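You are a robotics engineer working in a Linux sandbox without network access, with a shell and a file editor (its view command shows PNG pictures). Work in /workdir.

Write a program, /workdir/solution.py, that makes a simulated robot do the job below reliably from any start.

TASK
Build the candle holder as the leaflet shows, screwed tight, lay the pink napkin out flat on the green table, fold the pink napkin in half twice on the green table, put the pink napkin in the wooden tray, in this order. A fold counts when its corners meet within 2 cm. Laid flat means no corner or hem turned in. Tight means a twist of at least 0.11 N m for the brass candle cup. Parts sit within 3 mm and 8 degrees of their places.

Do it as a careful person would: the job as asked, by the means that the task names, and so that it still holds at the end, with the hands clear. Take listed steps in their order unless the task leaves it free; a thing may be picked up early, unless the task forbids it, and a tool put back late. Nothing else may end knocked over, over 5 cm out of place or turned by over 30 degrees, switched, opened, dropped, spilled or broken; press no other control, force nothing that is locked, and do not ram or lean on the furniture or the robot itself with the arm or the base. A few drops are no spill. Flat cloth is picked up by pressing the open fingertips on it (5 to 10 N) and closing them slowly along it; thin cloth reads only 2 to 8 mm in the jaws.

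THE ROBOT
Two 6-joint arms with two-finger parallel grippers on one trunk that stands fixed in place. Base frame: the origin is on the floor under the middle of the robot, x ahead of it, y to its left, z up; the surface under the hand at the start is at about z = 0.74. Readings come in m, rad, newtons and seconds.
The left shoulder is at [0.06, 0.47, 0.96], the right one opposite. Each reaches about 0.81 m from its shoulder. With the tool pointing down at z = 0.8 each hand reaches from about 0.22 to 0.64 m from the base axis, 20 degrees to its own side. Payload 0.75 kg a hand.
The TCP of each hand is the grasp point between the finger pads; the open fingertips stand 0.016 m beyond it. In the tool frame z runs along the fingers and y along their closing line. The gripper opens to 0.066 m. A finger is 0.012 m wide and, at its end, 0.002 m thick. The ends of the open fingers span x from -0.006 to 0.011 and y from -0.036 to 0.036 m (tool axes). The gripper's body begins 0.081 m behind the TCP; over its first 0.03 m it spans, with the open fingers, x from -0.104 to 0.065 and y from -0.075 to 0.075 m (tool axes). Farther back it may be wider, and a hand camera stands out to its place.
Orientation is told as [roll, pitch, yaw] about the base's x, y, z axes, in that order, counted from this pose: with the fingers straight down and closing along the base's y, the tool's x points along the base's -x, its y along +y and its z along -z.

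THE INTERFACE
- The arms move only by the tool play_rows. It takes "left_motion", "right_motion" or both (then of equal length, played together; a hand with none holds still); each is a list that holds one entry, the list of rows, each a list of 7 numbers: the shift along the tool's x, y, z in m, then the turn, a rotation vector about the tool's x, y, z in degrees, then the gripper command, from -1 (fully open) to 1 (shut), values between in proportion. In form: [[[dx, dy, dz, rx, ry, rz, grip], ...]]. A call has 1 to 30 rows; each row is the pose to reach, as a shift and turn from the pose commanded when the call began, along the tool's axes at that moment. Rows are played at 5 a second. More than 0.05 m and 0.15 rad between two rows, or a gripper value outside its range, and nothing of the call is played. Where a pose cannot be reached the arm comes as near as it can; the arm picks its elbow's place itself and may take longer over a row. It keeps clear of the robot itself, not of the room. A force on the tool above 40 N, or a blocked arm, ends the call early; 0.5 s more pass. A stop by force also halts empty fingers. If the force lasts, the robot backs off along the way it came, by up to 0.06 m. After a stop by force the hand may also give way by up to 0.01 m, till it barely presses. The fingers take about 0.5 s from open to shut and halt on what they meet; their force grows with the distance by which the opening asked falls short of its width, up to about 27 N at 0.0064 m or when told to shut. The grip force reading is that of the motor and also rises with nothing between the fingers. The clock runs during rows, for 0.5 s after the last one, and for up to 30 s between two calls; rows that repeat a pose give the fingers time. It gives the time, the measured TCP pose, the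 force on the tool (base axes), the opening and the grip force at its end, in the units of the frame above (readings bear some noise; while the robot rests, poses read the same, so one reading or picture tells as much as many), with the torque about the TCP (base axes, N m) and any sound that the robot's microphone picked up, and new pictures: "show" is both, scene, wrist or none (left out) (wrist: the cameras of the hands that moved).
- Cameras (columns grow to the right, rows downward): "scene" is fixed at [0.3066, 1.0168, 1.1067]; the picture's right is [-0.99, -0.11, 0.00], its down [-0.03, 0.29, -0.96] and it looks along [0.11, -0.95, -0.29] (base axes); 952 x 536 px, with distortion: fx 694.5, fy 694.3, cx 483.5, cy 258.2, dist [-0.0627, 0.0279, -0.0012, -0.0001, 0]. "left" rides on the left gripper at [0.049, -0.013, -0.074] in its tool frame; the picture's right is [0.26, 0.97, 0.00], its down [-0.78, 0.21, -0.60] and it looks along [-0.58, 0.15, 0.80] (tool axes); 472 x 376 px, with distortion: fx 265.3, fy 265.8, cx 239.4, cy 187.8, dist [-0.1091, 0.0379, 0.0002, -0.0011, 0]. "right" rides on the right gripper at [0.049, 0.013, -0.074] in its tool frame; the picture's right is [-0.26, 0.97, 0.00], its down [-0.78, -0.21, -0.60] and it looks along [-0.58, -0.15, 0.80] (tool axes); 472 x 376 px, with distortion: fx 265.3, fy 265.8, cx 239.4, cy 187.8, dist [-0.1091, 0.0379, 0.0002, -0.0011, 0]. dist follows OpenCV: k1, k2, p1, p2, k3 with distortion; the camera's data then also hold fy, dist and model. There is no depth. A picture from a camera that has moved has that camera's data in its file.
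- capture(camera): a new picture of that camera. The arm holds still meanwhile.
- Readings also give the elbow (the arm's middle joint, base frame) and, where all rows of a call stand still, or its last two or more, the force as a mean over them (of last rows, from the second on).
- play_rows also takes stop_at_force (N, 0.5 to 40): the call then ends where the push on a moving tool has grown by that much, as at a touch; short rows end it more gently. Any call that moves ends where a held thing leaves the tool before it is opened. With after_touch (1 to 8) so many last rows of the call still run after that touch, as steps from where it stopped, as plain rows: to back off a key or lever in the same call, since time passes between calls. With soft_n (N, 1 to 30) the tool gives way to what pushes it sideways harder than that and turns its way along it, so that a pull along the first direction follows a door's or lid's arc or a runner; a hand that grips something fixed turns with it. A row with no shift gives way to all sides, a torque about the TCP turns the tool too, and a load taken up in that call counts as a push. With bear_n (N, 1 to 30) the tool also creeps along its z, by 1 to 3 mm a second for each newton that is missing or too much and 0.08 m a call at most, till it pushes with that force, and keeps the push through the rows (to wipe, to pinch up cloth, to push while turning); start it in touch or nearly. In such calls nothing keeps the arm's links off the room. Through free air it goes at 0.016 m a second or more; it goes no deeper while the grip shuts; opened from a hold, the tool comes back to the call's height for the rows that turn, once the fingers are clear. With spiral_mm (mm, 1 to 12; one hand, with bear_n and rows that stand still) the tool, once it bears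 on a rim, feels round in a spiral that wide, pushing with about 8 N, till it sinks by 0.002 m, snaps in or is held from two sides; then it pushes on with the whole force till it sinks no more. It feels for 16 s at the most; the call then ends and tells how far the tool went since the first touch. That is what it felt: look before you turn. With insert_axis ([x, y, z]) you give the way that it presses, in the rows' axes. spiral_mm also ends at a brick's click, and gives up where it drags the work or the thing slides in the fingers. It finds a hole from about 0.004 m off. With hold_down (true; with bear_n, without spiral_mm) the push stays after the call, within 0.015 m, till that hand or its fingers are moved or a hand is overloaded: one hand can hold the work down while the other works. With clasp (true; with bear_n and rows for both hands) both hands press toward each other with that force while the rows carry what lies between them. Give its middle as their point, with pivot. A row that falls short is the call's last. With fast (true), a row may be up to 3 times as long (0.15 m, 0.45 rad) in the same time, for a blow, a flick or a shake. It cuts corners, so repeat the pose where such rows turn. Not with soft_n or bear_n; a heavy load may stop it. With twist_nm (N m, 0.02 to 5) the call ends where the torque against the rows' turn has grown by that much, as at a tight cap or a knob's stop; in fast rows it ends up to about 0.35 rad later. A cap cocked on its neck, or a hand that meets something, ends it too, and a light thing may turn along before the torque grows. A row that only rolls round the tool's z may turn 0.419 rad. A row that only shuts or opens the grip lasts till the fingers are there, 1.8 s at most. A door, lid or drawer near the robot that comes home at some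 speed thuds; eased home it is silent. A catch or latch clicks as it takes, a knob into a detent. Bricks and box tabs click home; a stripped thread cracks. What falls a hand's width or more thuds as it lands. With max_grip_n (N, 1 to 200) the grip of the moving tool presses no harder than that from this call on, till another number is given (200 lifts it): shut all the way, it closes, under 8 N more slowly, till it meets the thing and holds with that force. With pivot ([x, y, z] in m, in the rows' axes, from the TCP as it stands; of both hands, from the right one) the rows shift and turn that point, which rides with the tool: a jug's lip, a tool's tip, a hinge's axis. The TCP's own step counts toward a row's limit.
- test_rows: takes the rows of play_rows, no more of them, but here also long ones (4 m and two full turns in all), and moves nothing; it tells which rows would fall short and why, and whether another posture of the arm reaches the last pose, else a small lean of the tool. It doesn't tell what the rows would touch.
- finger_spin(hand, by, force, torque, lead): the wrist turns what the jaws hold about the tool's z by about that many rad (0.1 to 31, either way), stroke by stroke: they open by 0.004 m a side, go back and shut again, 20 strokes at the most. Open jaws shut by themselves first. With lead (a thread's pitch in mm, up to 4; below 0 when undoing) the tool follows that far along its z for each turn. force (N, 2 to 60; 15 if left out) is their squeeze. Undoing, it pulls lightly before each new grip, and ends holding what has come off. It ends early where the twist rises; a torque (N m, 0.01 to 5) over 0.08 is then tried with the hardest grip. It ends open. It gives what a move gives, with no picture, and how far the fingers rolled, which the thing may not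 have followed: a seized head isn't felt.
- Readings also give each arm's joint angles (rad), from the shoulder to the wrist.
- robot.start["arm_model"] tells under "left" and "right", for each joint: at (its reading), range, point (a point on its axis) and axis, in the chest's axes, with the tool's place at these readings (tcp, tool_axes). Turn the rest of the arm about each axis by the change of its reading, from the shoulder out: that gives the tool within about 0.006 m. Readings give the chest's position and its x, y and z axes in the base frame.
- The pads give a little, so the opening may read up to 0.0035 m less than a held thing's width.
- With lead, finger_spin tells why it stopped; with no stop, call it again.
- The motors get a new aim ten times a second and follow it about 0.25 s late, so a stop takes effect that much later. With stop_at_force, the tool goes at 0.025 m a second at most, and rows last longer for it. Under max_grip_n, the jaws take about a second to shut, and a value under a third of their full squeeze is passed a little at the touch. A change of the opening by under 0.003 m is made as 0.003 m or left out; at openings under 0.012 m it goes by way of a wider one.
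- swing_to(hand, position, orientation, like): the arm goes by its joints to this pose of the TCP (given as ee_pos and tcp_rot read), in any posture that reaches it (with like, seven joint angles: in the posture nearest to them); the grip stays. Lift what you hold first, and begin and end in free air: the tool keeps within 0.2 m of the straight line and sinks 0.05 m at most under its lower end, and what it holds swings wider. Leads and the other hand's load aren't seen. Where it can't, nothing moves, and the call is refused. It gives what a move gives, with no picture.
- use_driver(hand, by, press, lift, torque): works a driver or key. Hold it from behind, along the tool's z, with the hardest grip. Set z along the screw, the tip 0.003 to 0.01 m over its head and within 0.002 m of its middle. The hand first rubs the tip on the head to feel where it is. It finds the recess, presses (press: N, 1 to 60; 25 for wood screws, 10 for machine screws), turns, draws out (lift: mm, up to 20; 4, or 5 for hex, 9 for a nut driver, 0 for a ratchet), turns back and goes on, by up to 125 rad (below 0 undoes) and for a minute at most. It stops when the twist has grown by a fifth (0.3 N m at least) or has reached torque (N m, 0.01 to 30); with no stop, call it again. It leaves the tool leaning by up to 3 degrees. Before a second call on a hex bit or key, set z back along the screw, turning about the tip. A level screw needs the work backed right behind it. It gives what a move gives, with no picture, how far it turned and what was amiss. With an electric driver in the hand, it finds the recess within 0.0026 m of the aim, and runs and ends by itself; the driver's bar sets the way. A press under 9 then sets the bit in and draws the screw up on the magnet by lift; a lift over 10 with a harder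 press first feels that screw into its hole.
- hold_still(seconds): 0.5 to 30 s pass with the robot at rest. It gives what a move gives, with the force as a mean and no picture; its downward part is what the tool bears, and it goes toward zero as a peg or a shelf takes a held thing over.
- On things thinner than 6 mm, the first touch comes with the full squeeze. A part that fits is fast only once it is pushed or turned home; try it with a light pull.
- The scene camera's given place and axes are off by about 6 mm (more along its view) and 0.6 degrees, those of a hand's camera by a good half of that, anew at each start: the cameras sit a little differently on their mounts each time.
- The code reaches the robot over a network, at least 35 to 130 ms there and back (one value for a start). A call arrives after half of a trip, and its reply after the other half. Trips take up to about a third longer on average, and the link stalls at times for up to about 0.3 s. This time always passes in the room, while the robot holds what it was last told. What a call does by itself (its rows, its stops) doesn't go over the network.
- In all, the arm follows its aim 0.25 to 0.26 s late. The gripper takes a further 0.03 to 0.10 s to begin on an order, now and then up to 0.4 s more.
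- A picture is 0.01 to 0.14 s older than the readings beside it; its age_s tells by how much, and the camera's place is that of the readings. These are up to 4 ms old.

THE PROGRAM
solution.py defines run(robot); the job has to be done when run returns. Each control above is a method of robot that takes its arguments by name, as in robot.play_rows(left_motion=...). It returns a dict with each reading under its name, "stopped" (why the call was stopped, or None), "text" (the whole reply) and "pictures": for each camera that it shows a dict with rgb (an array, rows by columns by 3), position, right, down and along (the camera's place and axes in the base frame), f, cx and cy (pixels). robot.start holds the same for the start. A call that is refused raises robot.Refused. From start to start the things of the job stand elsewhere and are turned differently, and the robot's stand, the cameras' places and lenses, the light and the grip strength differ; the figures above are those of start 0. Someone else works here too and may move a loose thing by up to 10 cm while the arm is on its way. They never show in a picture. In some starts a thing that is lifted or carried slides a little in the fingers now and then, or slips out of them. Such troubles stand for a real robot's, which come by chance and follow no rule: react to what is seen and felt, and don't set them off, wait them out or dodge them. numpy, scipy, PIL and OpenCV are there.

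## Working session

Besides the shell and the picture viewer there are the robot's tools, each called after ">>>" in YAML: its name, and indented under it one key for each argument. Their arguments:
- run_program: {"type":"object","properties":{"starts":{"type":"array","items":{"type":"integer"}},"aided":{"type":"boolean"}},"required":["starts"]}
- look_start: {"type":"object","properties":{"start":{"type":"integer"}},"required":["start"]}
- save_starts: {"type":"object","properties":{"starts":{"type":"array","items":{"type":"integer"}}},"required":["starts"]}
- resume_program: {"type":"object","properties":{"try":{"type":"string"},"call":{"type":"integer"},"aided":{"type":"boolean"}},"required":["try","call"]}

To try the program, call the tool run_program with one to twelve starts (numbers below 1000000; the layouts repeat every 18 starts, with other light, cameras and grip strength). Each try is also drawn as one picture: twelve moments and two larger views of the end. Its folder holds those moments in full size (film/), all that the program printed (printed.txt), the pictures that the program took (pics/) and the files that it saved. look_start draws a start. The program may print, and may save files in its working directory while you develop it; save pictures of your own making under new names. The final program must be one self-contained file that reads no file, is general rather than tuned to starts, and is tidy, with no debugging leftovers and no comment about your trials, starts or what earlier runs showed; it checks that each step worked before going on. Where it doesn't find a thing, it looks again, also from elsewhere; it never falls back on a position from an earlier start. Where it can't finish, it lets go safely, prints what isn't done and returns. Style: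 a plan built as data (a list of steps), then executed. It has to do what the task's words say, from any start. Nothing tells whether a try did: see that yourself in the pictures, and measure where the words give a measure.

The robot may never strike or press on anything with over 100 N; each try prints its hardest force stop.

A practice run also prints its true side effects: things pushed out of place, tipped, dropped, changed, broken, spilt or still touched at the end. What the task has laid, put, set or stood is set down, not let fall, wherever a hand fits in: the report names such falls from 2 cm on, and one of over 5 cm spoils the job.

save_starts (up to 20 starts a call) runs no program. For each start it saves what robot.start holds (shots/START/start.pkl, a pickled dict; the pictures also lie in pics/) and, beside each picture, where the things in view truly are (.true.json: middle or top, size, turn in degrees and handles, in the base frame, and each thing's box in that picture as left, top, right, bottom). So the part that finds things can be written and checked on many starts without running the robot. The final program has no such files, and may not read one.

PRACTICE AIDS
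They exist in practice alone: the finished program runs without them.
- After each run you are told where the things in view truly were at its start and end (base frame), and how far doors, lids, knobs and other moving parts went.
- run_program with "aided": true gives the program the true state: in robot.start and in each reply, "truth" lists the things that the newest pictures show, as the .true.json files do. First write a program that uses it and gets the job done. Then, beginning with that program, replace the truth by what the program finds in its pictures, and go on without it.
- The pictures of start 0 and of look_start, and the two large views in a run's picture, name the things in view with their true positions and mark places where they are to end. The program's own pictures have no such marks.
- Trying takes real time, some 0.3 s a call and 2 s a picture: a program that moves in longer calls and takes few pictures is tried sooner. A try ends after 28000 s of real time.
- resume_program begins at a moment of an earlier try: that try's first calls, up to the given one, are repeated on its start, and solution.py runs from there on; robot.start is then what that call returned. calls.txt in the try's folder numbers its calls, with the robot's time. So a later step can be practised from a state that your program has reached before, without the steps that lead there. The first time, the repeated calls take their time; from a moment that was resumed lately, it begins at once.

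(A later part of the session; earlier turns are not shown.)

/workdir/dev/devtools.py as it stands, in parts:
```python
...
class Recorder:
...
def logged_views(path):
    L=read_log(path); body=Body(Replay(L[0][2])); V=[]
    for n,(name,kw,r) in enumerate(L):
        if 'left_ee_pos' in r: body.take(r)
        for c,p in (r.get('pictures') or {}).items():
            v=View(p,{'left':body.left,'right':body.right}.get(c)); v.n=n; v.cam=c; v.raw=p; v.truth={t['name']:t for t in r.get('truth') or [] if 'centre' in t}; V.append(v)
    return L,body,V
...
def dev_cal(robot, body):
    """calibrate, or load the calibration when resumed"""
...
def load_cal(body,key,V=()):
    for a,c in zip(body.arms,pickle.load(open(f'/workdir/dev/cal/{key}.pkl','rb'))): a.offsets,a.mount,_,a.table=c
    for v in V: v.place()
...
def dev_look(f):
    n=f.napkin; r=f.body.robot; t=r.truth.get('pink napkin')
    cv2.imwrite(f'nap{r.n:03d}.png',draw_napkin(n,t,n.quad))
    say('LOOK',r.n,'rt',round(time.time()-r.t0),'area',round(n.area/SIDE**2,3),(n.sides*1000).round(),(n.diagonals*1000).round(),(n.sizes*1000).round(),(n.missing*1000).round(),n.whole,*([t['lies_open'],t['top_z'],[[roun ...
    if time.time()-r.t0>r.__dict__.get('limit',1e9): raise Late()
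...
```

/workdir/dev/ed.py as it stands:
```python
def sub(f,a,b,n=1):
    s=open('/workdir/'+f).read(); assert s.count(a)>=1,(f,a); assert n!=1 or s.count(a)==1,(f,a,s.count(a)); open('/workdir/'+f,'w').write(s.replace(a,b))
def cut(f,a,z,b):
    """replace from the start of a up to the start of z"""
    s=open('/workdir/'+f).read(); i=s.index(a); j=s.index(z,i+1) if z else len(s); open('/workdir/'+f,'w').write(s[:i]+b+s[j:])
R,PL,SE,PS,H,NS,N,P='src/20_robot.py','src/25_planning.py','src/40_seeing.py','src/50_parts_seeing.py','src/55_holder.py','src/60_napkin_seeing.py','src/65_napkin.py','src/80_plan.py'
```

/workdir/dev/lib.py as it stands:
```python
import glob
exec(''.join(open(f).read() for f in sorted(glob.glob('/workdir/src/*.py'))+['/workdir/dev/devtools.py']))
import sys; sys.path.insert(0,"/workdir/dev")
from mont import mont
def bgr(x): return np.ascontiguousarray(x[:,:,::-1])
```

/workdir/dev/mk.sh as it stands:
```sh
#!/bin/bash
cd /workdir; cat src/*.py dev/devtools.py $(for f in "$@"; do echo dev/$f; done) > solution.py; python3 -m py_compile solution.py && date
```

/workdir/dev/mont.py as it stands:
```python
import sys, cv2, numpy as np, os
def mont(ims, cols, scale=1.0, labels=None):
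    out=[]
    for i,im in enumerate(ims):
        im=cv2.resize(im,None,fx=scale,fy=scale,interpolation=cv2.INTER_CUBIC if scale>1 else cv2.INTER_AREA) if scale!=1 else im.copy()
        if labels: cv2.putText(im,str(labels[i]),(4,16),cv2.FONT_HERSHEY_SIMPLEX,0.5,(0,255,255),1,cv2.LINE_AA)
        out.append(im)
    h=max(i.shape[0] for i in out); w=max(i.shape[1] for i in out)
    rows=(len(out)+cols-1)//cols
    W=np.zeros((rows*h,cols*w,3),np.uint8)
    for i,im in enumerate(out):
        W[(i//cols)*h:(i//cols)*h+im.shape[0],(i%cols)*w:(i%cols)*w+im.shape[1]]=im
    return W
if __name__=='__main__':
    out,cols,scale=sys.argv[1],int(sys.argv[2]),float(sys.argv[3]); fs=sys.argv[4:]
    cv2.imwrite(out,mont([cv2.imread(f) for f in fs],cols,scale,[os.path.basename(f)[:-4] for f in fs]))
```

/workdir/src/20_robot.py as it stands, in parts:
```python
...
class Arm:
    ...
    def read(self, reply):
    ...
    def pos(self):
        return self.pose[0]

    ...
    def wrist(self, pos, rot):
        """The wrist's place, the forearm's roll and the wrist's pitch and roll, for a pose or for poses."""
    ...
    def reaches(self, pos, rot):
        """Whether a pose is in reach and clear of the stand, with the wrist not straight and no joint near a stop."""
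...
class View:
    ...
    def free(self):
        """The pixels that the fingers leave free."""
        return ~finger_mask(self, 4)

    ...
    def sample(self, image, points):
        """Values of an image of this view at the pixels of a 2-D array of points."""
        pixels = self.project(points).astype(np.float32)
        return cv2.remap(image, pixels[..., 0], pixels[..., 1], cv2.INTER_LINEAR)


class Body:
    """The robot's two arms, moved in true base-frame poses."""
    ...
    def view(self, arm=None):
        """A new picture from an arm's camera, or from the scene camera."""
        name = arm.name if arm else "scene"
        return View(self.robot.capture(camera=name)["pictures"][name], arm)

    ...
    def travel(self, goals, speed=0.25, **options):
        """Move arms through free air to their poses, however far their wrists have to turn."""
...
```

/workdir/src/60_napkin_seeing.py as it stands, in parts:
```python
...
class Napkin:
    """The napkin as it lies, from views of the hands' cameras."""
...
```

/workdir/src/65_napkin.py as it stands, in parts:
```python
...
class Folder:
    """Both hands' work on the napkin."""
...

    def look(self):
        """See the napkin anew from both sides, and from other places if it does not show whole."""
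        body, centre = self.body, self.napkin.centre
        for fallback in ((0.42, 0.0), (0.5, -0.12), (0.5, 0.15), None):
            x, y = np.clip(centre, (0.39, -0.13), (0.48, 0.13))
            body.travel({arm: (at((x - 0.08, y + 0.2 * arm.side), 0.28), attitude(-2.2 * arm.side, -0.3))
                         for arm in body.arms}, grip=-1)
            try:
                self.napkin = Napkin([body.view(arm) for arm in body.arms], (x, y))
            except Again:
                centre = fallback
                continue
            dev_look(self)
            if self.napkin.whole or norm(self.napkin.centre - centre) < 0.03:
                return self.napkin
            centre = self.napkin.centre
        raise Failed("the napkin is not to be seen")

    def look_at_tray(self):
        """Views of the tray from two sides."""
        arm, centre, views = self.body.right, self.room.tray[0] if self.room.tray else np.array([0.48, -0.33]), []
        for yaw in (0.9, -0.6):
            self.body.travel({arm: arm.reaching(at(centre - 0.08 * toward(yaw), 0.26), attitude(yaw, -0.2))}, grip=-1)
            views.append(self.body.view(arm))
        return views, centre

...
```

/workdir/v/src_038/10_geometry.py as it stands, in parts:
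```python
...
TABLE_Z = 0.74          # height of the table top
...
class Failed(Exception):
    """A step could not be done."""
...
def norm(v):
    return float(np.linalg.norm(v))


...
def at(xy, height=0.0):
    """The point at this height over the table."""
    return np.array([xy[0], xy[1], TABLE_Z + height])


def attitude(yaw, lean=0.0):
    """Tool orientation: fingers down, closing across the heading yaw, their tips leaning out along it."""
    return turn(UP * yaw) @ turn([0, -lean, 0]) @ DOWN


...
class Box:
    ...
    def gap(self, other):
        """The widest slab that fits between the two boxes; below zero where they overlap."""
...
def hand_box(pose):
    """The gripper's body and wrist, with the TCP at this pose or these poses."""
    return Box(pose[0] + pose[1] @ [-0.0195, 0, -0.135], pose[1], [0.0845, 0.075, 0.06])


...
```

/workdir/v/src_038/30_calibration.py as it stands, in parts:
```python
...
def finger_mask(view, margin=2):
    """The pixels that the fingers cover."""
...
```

View /workdir/v/a.png

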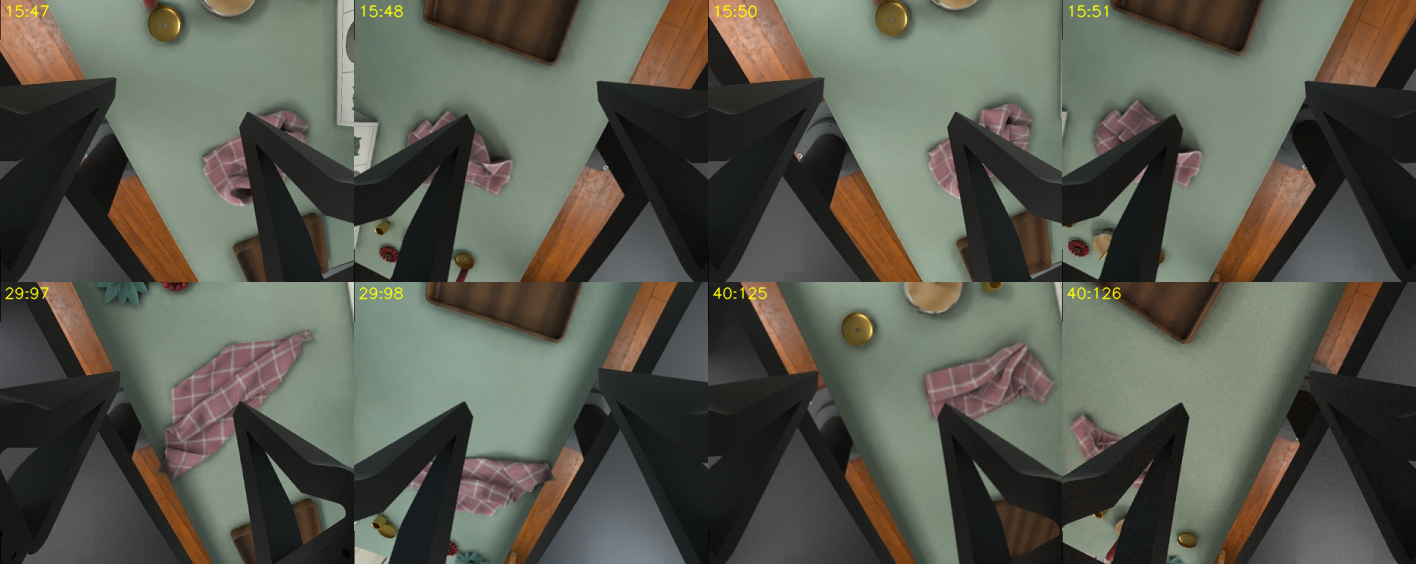

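```bash
cd /workdir; cat > dev/q5.py <<'E'
exec(open('/workdir/dev/lib.py').read())
L,b,V=logged_views('runs/038_start12'); load_cal(b,'12',V)
v=[v for v in V if v.n==456][0]; arm=b.left; tcp,tool=v.joints[2:]
cp=tool.T@(v.told[0]-tcp); cr=tool.T@v.told[1]; free=(~finger_mask(v,12)).astype(np.float32)
free[:6]=free[-6:]=0; free[:,:6]=free[:,-6:]=0
def sharp(pose,pts):
    v.pos,v.rot=pose[0]+pose[1]@cp,pose[1]@cr
    s=v.sample(free,pts[None])[0]>0.99
    return s*(v.pos[2]-TABLE_Z)/np.linalg.norm(pts-v.pos,axis=1)**3
g=np.stack(np.meshgrid(np.linspace(-1,1,25),np.linspace(-1,1,25)),-1).reshape(-1,2)
rim=g*0.175; wide=g*[0.23,0.26]
P=lambda xy:np.c_[xy,np.full(len(xy),TABLE_Z)]
res=[]
for dx,dy,h,yaw,lean in itertools.product((-0.16,-0.12,-0.08,-0.04,0),(0.1,0.12,0.14,0.16,0.2,0.24),(0.2,0.24,0.28,0.31),np.arange(-1.8,0.5,0.2),np.arange(-0.5,0.41,0.1)):
    pose=at((dx,dy),h),attitude(yaw,lean); m=np.diag([1,-1,1.])
    ok=[bool(arm.reaches(pose[0]+[x,y,0],pose[1])) for x in (0.38,0.42,0.46,0.5) for y in (-0.08,0,0.08)]
    if sum(ok)<7: continue
    own=sharp(pose,P(rim)); s=np.maximum(own,sharp(pose,P(rim*[1,-1])))
    if s.min()<1: continue
    if hand_box(pose).gap(hand_box((m@pose[0],m@pose[1]@m)))<0.03: continue
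    w=np.maximum(sharp(pose,P(wide)),sharp(pose,P(wide*[1,-1])))
    res.append((round(s.min(),2),round(own[rim[:,1]>0].min(),2),sum(ok),round((w>0).mean(),2),round((own>0).mean(),2),dx,dy,h,round(yaw,1),round(lean,1),''.join('-+'[o] for o in ok)))
for need,cov in ((12,0.9),(11,0.9),(11,0.97),(9,0.9),(9,0.97)):
    print(need,cov); [print(*r) for r in sorted([r for r in res if r[2]>=need and r[3]>=cov],reverse=True)[:4]]
print([r for r in res if r[5:8]==(-0.16,0.24,0.28) and r[8]==-1.2])
E
python3 dev/q5.py
```

```text
12 0.9
2.54 2.67 12 0.92 0.89 -0.04 0.24 0.31 -1.8 0.3 ++++++++++++
2.44 0.0 12 0.91 0.81 -0.12 0.14 0.31 -1.6 0.1 ++++++++++++
2.43 0.0 12 0.91 0.86 -0.04 0.24 0.28 -1.8 0.3 ++++++++++++
2.14 0.0 12 0.9 0.83 -0.08 0.16 0.31 -1.6 0.2 ++++++++++++
11 0.9
2.54 2.67 12 0.92 0.89 -0.04 0.24 0.31 -1.8 0.3 ++++++++++++
2.44 0.0 12 0.91 0.81 -0.12 0.14 0.31 -1.6 0.1 ++++++++++++
2.43 0.0 12 0.91 0.86 -0.04 0.24 0.28 -1.8 0.3 ++++++++++++
2.14 0.0 12 0.9 0.83 -0.08 0.16 0.31 -1.6 0.2 ++++++++++++
11 0.97
9 0.9
2.54 2.67 12 0.92 0.89 -0.04 0.24 0.31 -1.8 0.3 ++++++++++++
2.44 0.0 12 0.91 0.81 -0.12 0.14 0.31 -1.6 0.1 ++++++++++++
2.43 0.0 12 0.91 0.86 -0.04 0.24 0.28 -1.8 0.3 ++++++++++++
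2.23 0.0 10 0.94 0.57 -0.04 0.1 0.31 -1.8 0.4 ++++++-++-++
9 0.97
[(np.float64(1.18), np.float64(0.0), 12, np.float64(0.92), np.float64(0.91), -0.16, 0.24, 0.28, np.float64(-1.2), np.float64(-0.2), '++++++++++++')]
```

```bash
cd /workdir; sed -i 's/np.arange(-1.8,0.5,0.2),np.arange(-0.5,0.41,0.1)/np.arange(-2.4,0.1,0.2),np.arange(0,0.91,0.1)/; s/(-0.16,-0.12,-0.08,-0.04,0),(0.1,/(-0.16,-0.12,-0.08,-0.04,0,0.04),(0.06,0.1,/; s/(0.2,0.24,0.28,0.31)/(0.24,0.28,0.31,0.34)/' dev/q5.py; python3 dev/q5.py
```

```text
12 0.9
2.54 2.67 12 0.92 0.89 -0.04 0.24 0.31 -1.8 0.3 ++++++++++++
2.51 2.61 12 0.94 0.83 -0.08 0.2 0.34 -1.8 0.1 ++++++++++++
2.45 2.56 12 0.94 0.88 -0.04 0.24 0.34 -1.8 0.2 ++++++++++++
2.44 2.55 12 0.92 0.91 -0.04 0.24 0.34 -1.8 0.3 ++++++++++++
11 0.9
2.69 0.0 11 0.93 0.87 -0.04 0.2 0.34 -1.8 0.1 +++++++++-++
2.54 2.67 12 0.92 0.89 -0.04 0.24 0.31 -1.8 0.3 ++++++++++++
2.51 2.61 12 0.94 0.83 -0.08 0.2 0.34 -1.8 0.1 ++++++++++++
2.45 2.56 12 0.94 0.88 -0.04 0.24 0.34 -1.8 0.2 ++++++++++++
11 0.97
1.92 0.0 11 0.98 0.59 -0.04 0.14 0.31 -1.8 0.5 +++++++++-++
1.89 0.0 12 0.98 0.54 -0.08 0.12 0.31 -1.8 0.5 ++++++++++++
1.88 0.0 11 1.0 0.54 -0.04 0.14 0.34 -1.8 0.5 +++++++++-++
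1.87 0.0 11 0.98 0.6 -0.08 0.12 0.34 -1.8 0.4 +++++++++-++
9 0.9
2.69 0.0 11 0.93 0.87 -0.04 0.2 0.34 -1.8 0.1 +++++++++-++
2.54 2.67 12 0.92 0.89 -0.04 0.24 0.31 -1.8 0.3 ++++++++++++
2.51 2.61 12 0.94 0.83 -0.08 0.2 0.34 -1.8 0.1 ++++++++++++
2.45 2.56 12 0.94 0.88 -0.04 0.24 0.34 -1.8 0.2 ++++++++++++
9 0.97
2.17 0.0 9 0.97 0.57 0 0.12 0.28 -2.0 0.5 ++++++-++--+
2.1 0.0 9 0.99 0.56 -0.04 0.12 0.34 -2.0 0.4 ++++++-++--+
2.03 0.0 10 0.97 0.59 -0.04 0.12 0.34 -1.8 0.4 ++++++-++-++
1.99 0.0 10 0.99 0.54 -0.08 0.1 0.34 -1.8 0.4 ++++++-++-++
[(np.float64(1.3), np.float64(0.0), 12, np.float64(0.99), np.float64(0.86), -0.16, 0.24, 0.28, np.float64(-1.2), np.float64(0.7), '++++++++++++')]
```

```bash
cd /workdir; cat > v/e1.py <<'E'
exec(open('/workdir/dev/ed.py').read())
cut(N,'    def look(self):','    def look_at_tray','''    def look(self):
        """See the napkin anew from both sides, and from more places until it shows whole."""
        body, centre, views, napkin = self.body, self.napkin.centre, [], None
        for back, yaw, lean, aside in ((0.04, 1.8, 0.3, 0), (0.16, 1.2, -0.15, 0), (0.04, 1.8, 0.3, -0.2), (0.04, 1.8, 0.3, 0.2)):
            x, y = np.clip(centre + [0, aside], (0.39, -0.12), (0.5, 0.12))
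            body.travel({arm: (at((x - back, y + 0.24 * arm.side), 0.31), attitude(-yaw * arm.side, lean)) for arm in body.arms}, grip=-1)
            views += [body.view(arm) for arm in body.arms]
            try:
                napkin = Napkin(views, centre)
            except Again:
                centre = np.array([x, y])
                continue
            centre = napkin.centre
            if napkin.whole:
                break
        if not napkin:
            raise Failed("the napkin is not to be seen")
        self.napkin = napkin
        dev_look(self)
        return napkin

''')
E
python3 v/e1.py
cat > dev/z4.py <<'E'
def run(robot):
    robot=Recorder(robot); body=Body(robot); dev_cal(robot,body)
    f=Folder.__new__(Folder); f.body=body; f.napkin=Napkin.__new__(Napkin)
    for c in ((0.42,0.08),(0.39,0.0),(0.5,0.12),(0.5,-0.12),(0.39,0.12),(0.39,-0.12)):
        f.napkin.centre=np.array(c); f.look()
E
dev/mk.sh z4.py; python3 dev/fake.py 038_start12 456,457 | grep -E '!!!|Error|^W|File|LOOK' | cut -c1-150
cat > dev/q6.py <<'E'
exec(open('/workdir/dev/lib.py').read())
L,b,V=logged_views('runs/038_start12'); arm=b.left
for back,yaw,lean in ((0.04,1.8,0.3),(0.16,1.2,-0.15)):
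  for x in (0.39,0.45,0.5):
    print([(int(arm.reaches(*p)),arm.wrist(*p)[3:].round(1).tolist()) for y in (-0.12,0,0.12) for p in [(at((x-back,y+0.24),0.31),attitude(-yaw,lean))]])
E
python3 dev/q6.py
```

```text
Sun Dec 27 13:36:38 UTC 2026
LOOK 30 rt 8 area 1.006 [318. 318. 311. 303.] [440. 443.] [327. 326.] [ 4.  6. 13.  5.] True 1.0 0.749 [[557, 268, 1], [585, -49, 2], [266, -92, 9], [
LOOK 36 rt 9 area 1.003 [317. 317. 311. 301.] [440. 441.] [326. 326.] [ 4.  6. 13.  5.] True 1.0 0.749 [[557, 268, 1], [585, -49, 2], [266, -92, 9], [
LOOK 42 rt 11 area 1.008 [317. 318. 311. 304.] [441. 443.] [326. 330.] [ 8.  6. 13.  6.] True 1.0 0.749 [[557, 268, 1], [585, -49, 2], [266, -92, 9], 
LOOK 48 rt 12 area 1.002 [317. 317. 311. 300.] [439. 441.] [325. 326.] [ 4.  6. 15.  3.] True 1.0 0.749 [[557, 268, 1], [585, -49, 2], [266, -92, 9], 
LOOK 51 rt 13 area 1.006 [317. 317. 312. 304.] [441. 444.] [326. 329.] [10.  5. 13.  5.] True 1.0 0.749 [[557, 268, 1], [585, -49, 2], [266, -92, 9], 
LOOK 57 rt 14 area 1.002 [318. 317. 311. 298.] [439. 441.] [325. 327.] [ 4.  6. 14.  4.] True 1.0 0.749 [[557, 268, 1], [585, -49, 2], [266, -92, 9], 
[(1, [-0.3, 1.4, 1.1]), (1, [-0.3, 1.4, 1.3]), (1, [-0.3, 1.5, 1.7])]
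[(1, [-0.3, 1.5, 1.1]), (1, [-0.3, 1.5, 1.4]), (1, [-0.3, 1.5, 1.7])]
[(1, [-0.3, 1.7, 1.1]), (1, [-0.3, 1.6, 1.4]), (1, [-0.3, 1.6, 1.7])]
[(1, [0.0, 1.7, 0.1]), (1, [0.0, 1.7, 0.2]), (1, [0.1, 1.7, 0.6])]
[(1, [0.0, 1.8, 0.2]), (1, [0.1, 1.7, 0.4]), (1, [0.1, 1.6, 0.7])]
[(1, [0.0, 1.8, 0.3]), (1, [0.1, 1.7, 0.5]), (1, [0.1, 1.6, 0.8])]
```

```bash
cd /workdir; wc -l src/*.py dev/z*.py; cat src/65_napkin.py
```

```text
   149 src/10_geometry.py
   396 src/20_robot.py
    80 src/25_planning.py
   240 src/30_calibration.py
    91 src/40_seeing.py
   244 src/50_parts_seeing.py
   455 src/55_holder.py
   135 src/60_napkin_seeing.py
   402 src/65_napkin.py
    59 src/80_plan.py
    20 dev/z0.py
    10 dev/z1.py
    30 dev/z2.py
     5 dev/z3.py
     5 dev/z4.py
  2321 total
# --------------------------------------------------------------------------------------------
# Laying out, folding and putting away the napkin
# --------------------------------------------------------------------------------------------

NEAR, FAR = -1, 1       # the hem by which the napkin is swept out
HEM_GAP = 0.05          # of the fingers as they pinch a hem
HEM_SPAN = 0.208        # of the hands as they hold a hem taut
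HEM_DROP = 0.28         # how far the napkin then hangs down, about
FOLD_DROP = 0.142       # and how far it hangs from a crease
EMPTY = 0.0008          # shut fingers read less than this if they hold no cloth


def drawn_back(arm, pose, height, way):
    """A pose raised, and moved toward the arm's shoulder but not over the stand."""
    pos = pose[0] + np.r_[-way * toward(arm.bearing(pose[0])), height]
    return np.maximum(pos, [min(pose[0][0], 0.26), -np.inf, -np.inf]), pose[1]


def square(centre, angle):
    """The corners of the napkin lying flat, in the order of Napkin.quad."""
    return centre + SIDE / 2 * np.array([(-1, 1), (-1, -1), (1, -1), (1, 1)]) @ turn(UP * angle)[:2, :2].T


class Folder:
    """Both hands' work on the napkin."""

    def __init__(self, body, room, views):
        self.body, self.room = body, room
        self.napkin = Napkin(views, room.map.outline(grown(room.map.anywhere(is_pink) & ~room.map.anywhere(is_table), 2)).mean(0), 0.18)
        self.hem = NEAR         # by which it is swept out next
        self.closed = None      # the heading from its middle to its closed corner, once it is folded twice
        self.site = None        # the centre and heading of the square where it is laid out

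    # Seeing

    def look(self):
        """See the napkin anew from both sides, and from more places until it shows whole."""
        body, centre, views, napkin = self.body, self.napkin.centre, [], None
        for back, yaw, lean, aside in ((0.04, 1.8, 0.3, 0), (0.16, 1.2, -0.15, 0), (0.04, 1.8, 0.3, -0.2), (0.04, 1.8, 0.3, 0.2)):
            x, y = np.clip(centre + [0, aside], (0.39, -0.12), (0.5, 0.12))
            body.travel({arm: (at((x - back, y + 0.24 * arm.side), 0.31), attitude(-yaw * arm.side, lean)) for arm in body.arms}, grip=-1)
            views += [body.view(arm) for arm in body.arms]
            try:
                napkin = Napkin(views, centre)
            except Again:
                centre = np.array([x, y])
                continue
            centre = napkin.centre
            if napkin.whole:
                break
        if not napkin:
            raise Failed("the napkin is not to be seen")
        self.napkin = napkin
        dev_look(self)
        return napkin

    def look_at_tray(self):
        """Views of the tray from two sides."""
        arm, centre, views = self.body.right, self.room.tray[0] if self.room.tray else np.array([0.48, -0.33]), []
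        for yaw in (0.9, -0.6):
            self.body.travel({arm: arm.reaching(at(centre - 0.08 * toward(yaw), 0.26), attitude(yaw, -0.2))}, grip=-1)
            views.append(self.body.view(arm))
        return views, centre

    def find_tray(self):
        tray = find_tray(*self.look_at_tray())
        say("W tray", tray, self.room.tray, self.body.robot.truth.get("wooden tray", {}).get("centre"))
        self.room.tray = tray or self.room.tray
        if not self.room.tray:
            raise Again("the tray is not to be seen")

    # Planning

    def plan(self, stations, stiffness=0.3):
        """The cost and the poses for these stations, clear of all that stands on the table."""
        boxes = [Box(box.middle, box.axes, box.half + 0.008) for box in self.room.boxes()]
        return plan_hands(stations, [TABLE] + boxes, stiffness)

    def sites(self, half, run_up, easiest, work):
        """Centres and headings where a rectangle has room and the hands can do their work, the best first.

        The run-up lies beyond its side along the heading. The search starts from the sites that suit the
        arms best, each as x, y and heading. For a site, work gives the lists of stations that must be in reach.
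        """
        ranked = []
        for (x, y, angle), dx, dy, swing in itertools.product(easiest, range(-2, 8), range(-5, 9), range(-2, 3)):
            site = np.array([x + 0.0125 * dx, y + 0.016 * dy]), angle + 0.1 * swing
            room, edge = self.room.clearance(*site, half)
            if room > 0.004 and edge > 0.015:
                beyond = self.room.clearance(site[0] + toward(site[1]) * half[0], site[1], (run_up, half[1] - 0.02))[0]
                tight = max(0.035 - room, 0) + max(0.03 - edge, 0) + 0.3 * max(0.01 - beyond, 0)
                ranked.append((tight + 0.007 * norm([dx, dy, swing]), site))
        for _, site in sorted(ranked, key=lambda entry: entry[0])[:250]:
            if all(self.plan(job[::-1])[1] for job in work(site)):
                yield site

    def hem_stations(self, site, hem, span):
        """For the hands that hold a hem: to let the napkin hang, trail it over the site and spread the hem."""
        centre, angle = site
        steps = [(-0.21, HEM_DROP + 0.04, 0, 0.6), (-0.21, HEM_DROP + 0.02, 0, 0.6), (-0.14, HEM_DROP, 0, 0.6),
                 (-0.06, HEM_DROP - 0.025, 0, 0.6), (0.03, 0.13, 0, 0.3), (0.12, 0.02, 0, 0),
                 (0.123, 0.001, -0.026, 0), (0.157, 0.001, HEM_GAP + 0.037, 0)]
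        return [in_line(self.body.arms, centre + toward(angle) * hem * way, across(toward(angle)), max(span + wider, 0.175),
                        height, angle + math.pi / 2, 0, slack) for way, height, wider, slack in steps]

    def corner_stations(self, corners, diagonal):
        """For shut fingers just inside the ends of one diagonal, of corners in the order of Napkin.quad."""
        left, right = corners[[0, 2] if diagonal else [3, 1]]
        return in_line(self.body.arms, (left + right) / 2, unit(left - right), norm(left - right) - 0.03, 0.001, math.pi / 2, 0, 0.6)

    def crease_stations(self, site, span, steps):
        """For the hands that hold a crease across a site's heading. A span below zero swaps the hands."""
        centre, angle = site
        return [in_line(self.body.arms, centre + toward(angle) * way, across(toward(angle)), span, height, angle, tilt, slack)
                for way, height, tilt, slack in steps]

    def ridge_stations(self, site, push=0.015):
        """For the fingers that press to either side of a line along a site's heading, and push toward it."""
        return [in_line(self.body.arms, site[0], across(toward(site[1])), span, 0.001, site[1]) for span in (0.084, 0.084 - 2 * push)]

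    def lifting(self, site, span, height):
        """Stations to take a crease with the fingertips at this height, and lift it."""
        return self.crease_stations(site, span, [(0, height, 0, 0)]) + self.crease_stations(site, span + math.copysign(0.003, span), [(0, FOLD_DROP + 0.03, 0, 0.9)])

    def laying(self, site, span):
        """Stations to trail the hanging halves over a site and lay their crease along its side."""
        return self.crease_stations(site, span + math.copysign(0.003, span), [(0.15, FOLD_DROP + 0.028, 0, 0.9), (0.14, FOLD_DROP + 0.01, 0, 0.9),
                                                 (0.04, FOLD_DROP - 0.035, 0.25, 0.9), (-0.055, 0.013, 0.5, 0.3)])

    # Moving

    def come_down(self, poses, gap, press):
        """Bring the fingertips down on the cloth from above and press; an idle hand is parked."""
        body = self.body
        body.travel({arm: drawn_back(arm, poses[arm], 0.16, 0.07) if arm in poses else park_pose(arm) for arm in body.arms})
        body.move({arm: [drawn_back(arm, pose, 0.14, 0.02), raised(pose, 0.025)] for arm, pose in poses.items()}, grip=grip_for(gap))
        body.move({arm: [raised(pose, 0.007)] for arm, pose in poses.items()}, speed=0.05)
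        body.follow({arm: [raised(pose, 0.003), pose, pose, pose] for arm, pose in poses.items()}, press=[0, 0, press / 2, press])

    def rise(self, arms, shift=(0, 0)):
        """Lift the hands off the cloth and apart."""
        self.body.move({arm: [(arm.pos + np.r_[shift, 0.05], arm.rot)] for arm in arms}, speed=0.1)
        self.body.move({arm: [drawn_back(arm, arm.pose, 0.09, 0.02), drawn_back(arm, arm.pose, 0.11, 0.07)] for arm in arms})

    def pinch(self, poses, gap, press):
        """Pinch up the cloth under the fingertips, and make sure that each hand has it."""
        body = self.body
        self.come_down(poses, gap, press)
        f = [round(arm.force[2]) for arm in poses]
        if body.still(poses, [grip_for(width) for width in np.r_[np.arange(gap - 0.005, 0.012, -0.005), 0, 0]]):
            body.still(poses, [1, 1])
        w = [arm.width for arm in poses]
        body.follow({arm: [pose, pose, raised(pose, 0.002)] for arm, pose in poses.items()}, grip=1, press=[press / 2, press / 4, 0])
        body.move({arm: [raised(pose, 0.025)] for arm, pose in poses.items()}, speed=0.08)
        say("W pinch", f, w, [arm.width for arm in poses])
        if min(arm.width for arm in poses) < EMPTY:
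            body.move({arm: [raised(pose, 0.008)] for arm, pose in poses.items()}, speed=0.08)
            self.release(poses)
            raise Again("the fingers have not got the napkin")

    def carry(self, path, speed, rest=0):
        """Carry the cloth through a list of {arm: pose}. Tells whether each hand still has it."""
        if self.body.move(legs(path), speed=speed, rest=rest):
            self.body.move(legs(path[-1:]), speed=speed)
        say("W carried", [arm.width for arm in path[0]], dev_corners(self.body))
        return min(arm.width for arm in path[0]) > EMPTY

    def release(self, arms, shift=(0, 0)):
        self.body.still(arms, [grip_for(0.02), grip_for(0.033)])
        self.rise(arms, shift)

    def drag(self, start, end, gap=0, press=2.5, speed=0.06):
        """Press the fingers on the cloth and slide it over the table."""
        self.come_down(start, gap, press)
        say("W down", [(1000 * (arm.pos - pose[0])).round() for arm, pose in start.items()], [arm.force.round() for arm in start])
        for _ in range(3):
            self.body.move(legs([end]), speed=speed, press=press)
            say("W slid", [(1000 * (arm.pos - pose[0])).round() for arm, pose in end.items()], [arm.force.round() for arm in start])
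            if max(norm((pose[0] - arm.pos)[:2]) for arm, pose in end.items()) < 0.004:
                break
        self.rise(end)

    def tug(self, places, shift):
        """Slide the napkin with one hand, by the first of these places where a hand can do that."""
        for xy in places:
            poses = min((self.plan([{arm: Station(at(xy + share * shift, 0.001), math.pi / 2, 0, 0.6)} for share in (0, 1)])
                         for arm in self.body.arms), key=lambda plan: plan[0])[1]
            if poses:
                say("W tug", xy, shift)
                return self.drag(*poses)
        raise Failed("the napkin is out of reach")

    # Steps

    def uncover(self):
        """Pull the napkin off any part that lies under it."""
        for part in PARTS:
            xy = self.room.places[part]
            for _ in range(3):
                cloth = self.napkin.map.xy[self.napkin.map.anywhere(is_pink) & grown(self.napkin.mask, -5)]
                far = np.linalg.norm(cloth - xy, axis=1)
                if far.min() > part.radius + 0.003:
                    break
                way = unit(self.napkin.centre - xy)
                order = np.argsort(np.linalg.norm(cloth - xy - way * (part.radius + 0.03), axis=1))
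                self.tug(cloth[order[:3000:300]], 0.06 * way)
                self.look()
        self.body.travel({arm: park_pose(arm) for arm in self.body.arms})

    def choose_site(self):
        """Find the square where the napkin is to be laid out."""
        def work(site):
            return ([self.hem_stations(site, hem, HEM_SPAN) for hem in (NEAR, FAR)]
                    + [[self.corner_stations(square(*site), diagonal)] for diagonal in (0, 1)])

        self.site = next(self.sites((SIDE / 2, SIDE / 2), 0.05, [(0.412, 0, 0)], work), None)
        say("W site", self.site)
        if not self.site:
            raise Failed("there is no room to lay out the napkin")

    def plan_sweep(self, hem):
        """Poses to take the napkin by the likeliest ends of a hem that the hands can reach, and sweep it out; or None."""
        arms, napkin, (centre, angle) = self.body.arms, self.napkin, self.site
        for (first, last), swing in itertools.product(napkin.hems(hem * toward(angle))[:80], (0, 0.3, 0.6)):
            places, lines = np.stack([napkin.spot(first + 30), napkin.spot(last - 30)][::-hem], 1)
            askew = np.array([wrap(heading(hem * line) - angle - math.pi / 2) for line in lines])
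            closings = angle + math.pi / 2 + askew - np.clip(askew, -swing, swing)
            pinch = {arm: Station(at(xy, 0.001), closing) for arm, xy, closing in zip(arms, places, closings)}
            if not self.plan([pinch])[1]:
                continue
            span = np.clip((last - first) * napkin.map.step - 0.095, 0.175, HEM_SPAN)
            middle, chord = places.mean(0), places[0] - places[1]
            lift = [in_line(arms, middle - 0.015 * hem * toward(angle), unit(chord), min(span, norm(chord) + 0.02), 0.07, 0, 0, 0.45),
                    in_line(arms, (middle + centre - 0.21 * hem * toward(angle)) / 2, across(toward(angle)), span, 0.27, angle + math.pi / 2, 0, 0.6)]
            for arm, closing in zip(arms, closings):
                lift[0][arm].closing = (closing + angle + math.pi / 2) / 2
            poses = self.plan([pinch] + lift + self.hem_stations(self.site, hem, span))[1]
            if poses:
                say("W sweep", hem, last - first, swing, *places)
                for arm in arms:      # a leaning hand holds the pinched ridge up or down
                    ridge = poses[0][arm][1].T @ np.r_[across(hem * toward(pinch[arm].closing)), 0]
                    for own in poses[4:7]:
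                        own[arm] = raised(own[arm], -0.032 * (own[arm][1] @ ridge)[2])
                return poses
        return None

    def sweep(self, poses):
        """Lift the napkin by a hem, trail it over the table, and spread that hem as the fingers open."""
        body = self.body
        self.pinch(poses[0], HEM_GAP, 7)
        self.carry(poses[1:5], 0.15, rest=3)
        self.carry(poses[5:9], 0.14)
        self.carry(poses[9:10], 0.05)
        body.follow({arm: [pose] * 2 for arm, pose in poses[9].items()}, press=[1, 2])
        body.follow({arm: [between(poses[9][arm], poses[10][arm], k / 8) for k in range(1, 9)] for arm in body.arms},
                    grip=[grip_for(width) for width in np.minimum(0.014 + 0.0072 * np.arange(8), 0.05)], press=2)
        self.rise(body.arms)

    def square_up(self):
        """Draw the ends of the slacker diagonal out to where they belong."""
        quad, (centre, angle) = self.napkin.quad, self.site
        spokes = quad - quad.mean(0)
        own = heading([dot(spokes, square(0, 0)).sum(), dot(spokes, square(0, math.pi / 2)).sum()])
        diagonal = int(self.napkin.diagonals.argmin() == 0)
        for share in (0.2, 0.6, 1.0):
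            site = quad.mean(0) + share * (centre - quad.mean(0)), own + share * (angle - own)
            poses = self.plan([self.corner_stations(corners, diagonal) for corners in (quad, square(*site))])[1]
            if poses and (min(self.room.clearance(*site, (SIDE / 2, SIDE / 2))) > 0.008 or share == 1):
                say("W square", diagonal, share, site)
                return self.drag(*poses)

    def lay_flat(self):
        """Sweep the napkin out by its near and far hems in turn, and draw it square, until it lies flat.

        A hem that was pinched stays a little short. The near one comes last, as it ends inside the folds.
        """
        napkin = self.look()
        for _ in range(12):
            hem = self.hem
            poses = self.plan_sweep(hem) or self.plan_sweep(hem := -hem)
            if not poses:
                inner = napkin.rim[::40] + 0.02 * unit(napkin.centre - napkin.rim[::40])
                way = unit(self.site[0] - napkin.centre)
                self.tug(inner[np.argsort(-inner @ way)], 0.1 * way)
                napkin = self.look()
                continue
            self.sweep(poses)
            self.hem, napkin = -hem, self.look()
            for least in (0.75, 0.82, 0.9, 0.93):
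                if hem == FAR or napkin.is_flat() or napkin.area < least * SIDE ** 2:
                    break
                self.square_up()
                napkin = self.look()
            if hem == NEAR and napkin.is_flat():
                return
        raise Failed("the napkin does not come to lie flat")

    def fold(self, poses, angle, gap, press):
        """Pinch a crease, lift it so that the halves hang together, and lay them down."""
        self.pinch(poses[0], gap, press)
        self.carry(poses[1:-2], 0.12, rest=3)
        self.carry(poses[-2:], 0.12)
        self.release(self.body.arms, -0.015 * toward(angle))

    def plan_fold(self, start, span, height, sites):
        """Poses to fold across the heading of start, onto the site where the hands change their lean least; and its heading."""
        plans = []
        for site in itertools.islice(sites, 25):
            midway = (start[0] + site[0] + 0.15 * toward(site[1])) / 2, start[1] + wrap(site[1] - start[1]) / 2
            cost, poses = self.plan(self.lifting(start, span, height) + self.lifting(midway, span, height)[1:] + self.laying(site, span), 60)
            if poses:
                plans.append((cost + 0.005 * len(plans), poses, site))
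        if not plans:
            raise Undone("the napkin lies out of reach for folding")
        _, poses, site = min(plans, key=lambda plan: plan[0])
        say("W fold", start, site, round(span, 3), [[round(math.asin(p[arm][1][2, 0] / math.hypot(p[arm][1][2, 0], p[arm][1][2, 2])), 1) for p in poses] for arm in self.body.arms])
        return poses, site[1]

    def fold_once(self):
        """Fold the far half onto the near one, and lay them aslant, so that both hands reach the next crease."""
        def work(site):
            second = self.lifting((site[0] + [0.005, 0], site[1] - math.copysign(math.pi / 2, site[0][1])), SIDE / 2 - 0.036, 0.008)
            return [second, self.ridge_stations(site), self.laying(site, SIDE - 0.032)]

        if not self.napkin.is_flat():
            raise Undone("the napkin does not lie flat")
        near_left, near_right, far_right, far_left = quad = self.napkin.quad
        line = (near_left + far_left - near_right - far_right) / 2
        sites = self.sites((SIDE / 4, SIDE / 2), 0.06, [(0.395, -0.06, -0.28), (0.395, 0.06, 0.28)], work)
        self.fold(*self.plan_fold((quad.mean(0), heading(line) - math.pi / 2), norm(line) - 0.032, 0.001, sites), 0.045, 7)
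        if not self.look().is_folded(SIDE / 2, SIDE):
            raise Undone("the halves of the napkin do not meet")

    def raise_ridge(self):
        """Push both layers up into a ridge along the second crease, as a pinch on flat cloth gets only the top one."""
        napkin = self.napkin
        if not napkin.is_folded(SIDE / 2, SIDE) or napkin.sizes[0] > napkin.sizes[1]:
            raise Undone("the napkin does not lie folded in half")
        gap, press, push = [(OPENING, 6, 0.015), (0, 5, 0.015), (OPENING, 4, 0.019), (0.04, 8, 0.015)][dev_variant(self.body) // 10]
        poses = self.plan(self.ridge_stations((napkin.middle, napkin.angle), push), 60)[1]
        if not poses:
            raise Undone("the napkin lies out of reach for folding")
        say("W ridge", gap, press, push, napkin.middle, round(napkin.angle, 2))
        self.drag(*poses, gap, press, 0.02)
        self.look()

    def fold_again(self):
        """Take both layers by their ridge and fold them in half."""
        napkin, side = self.napkin, math.copysign(1, self.napkin.middle[1])
        start, span = (napkin.middle, napkin.angle - side * math.pi / 2), napkin.sizes[0] - 0.04
        easiest, way = (0.44, 0.02 * side, -0.45 * side), 1
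        if dev_variant(self.body) % 10:
            start, span, easiest, way = (start[0], start[1] + math.pi), -span, (0.38, 0.03 * side, math.pi), -1
        sites = self.sites((SIDE / 4, SIDE / 4), 0.07, [easiest], lambda site: [self.laying(site, span)])
        poses, angle = self.plan_fold(start, span, 0.008, sites)
        self.fold(poses, angle, 0.055, 0)
        self.closed = angle - side * way * 0.75 * math.pi
        if not self.look().is_folded(SIDE / 2, SIDE / 2):
            say("W NOT FOLDED")

    def put_in_tray(self):
        arm, napkin, (centre, angle) = self.body.right, self.napkin, self.room.tray
        lead = self.closed + wrap(4 * (napkin.angle + math.pi / 4 - self.closed)) / 4
        start = napkin.rim[(napkin.rim @ toward(lead)).argmax()] - 0.028 * toward(lead)
        kind = dev_variant(self.body) % 10
        plans = []
        for way in (angle - 0.75 * math.pi, angle - 0.25 * math.pi):
            way = lead + wrap(way - lead)
            end = centre + 0.085 * toward(way)
            if kind == 1:
                knots = np.array([start, start + 0.08 * toward(lead), end - 0.2 * toward(way), end])
                share = np.linspace(0, 1, 41)
                curve = sum(math.comb(3, k) * (share ** k * (1 - share) ** (3 - k))[:, None] * knots[k] for k in range(4))
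                steps = np.gradient(curve, axis=0)
                headings = np.unwrap(np.arctan2(steps[:, 1], steps[:, 0]))
                gone = np.r_[0, np.cumsum(np.linalg.norm(np.diff(curve, axis=0), axis=1))]
                heights = np.minimum(np.minimum(0.001 + 0.8 * gone, 0.08), 0.016 + 0.6 * (gone[-1] - gone))
                path = list(zip(curve, heights, headings))[::4]
                extra = np.abs(np.diff(headings)).sum()
            else:
                path = [(start, 0.001, lead), (start - 0.04 * toward(lead), 0.13, lead), (start - 0.1 * toward(lead), 0.25, lead),
                        (centre - 0.13 * toward(way), 0.25, way), (centre - 0.125 * toward(way), 0.215, way),
                        (centre - 0.05 * toward(way), 0.185, way), (centre + 0.04 * toward(way), 0.1, way), (end, 0.016, way)]
                extra = 0.1 * abs(way - lead)
            path.append((end, TRAY_FLOOR + 0.002, way))
            cost, poses = self.plan([{arm: Station(at(xy, height), turned + math.pi / 2, 0, 0.45 * (height > 0.02))} for xy, height, turned in path], 3)
            if poses:
                plans.append((cost + extra, poses, way))
        if not plans:
            raise Failed("the folded napkin is out of reach")
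        _, poses, way = min(plans, key=lambda plan: plan[0])
        say("W carry kind", kind, round(lead, 2), round(way, 2))
        self.pinch(poses[0], 0.045, 9)
        self.carry(poses[1:3], 0.1)
        self.carry(poses[3:5], 0.1, rest=0 if kind == 1 else 2)
        self.carry(poses[5:-1], 0.1)
        self.body.follow({arm: [poses[-1][arm]] * 2}, press=[1, 2])
        self.body.still([arm], [grip_for(width) for width in np.linspace(0.014, 0.05, 6)])
        self.rise([arm])
        views, centre = self.look_at_tray()
        self.napkin = Napkin(views, centre)
        dev_look(self)
```

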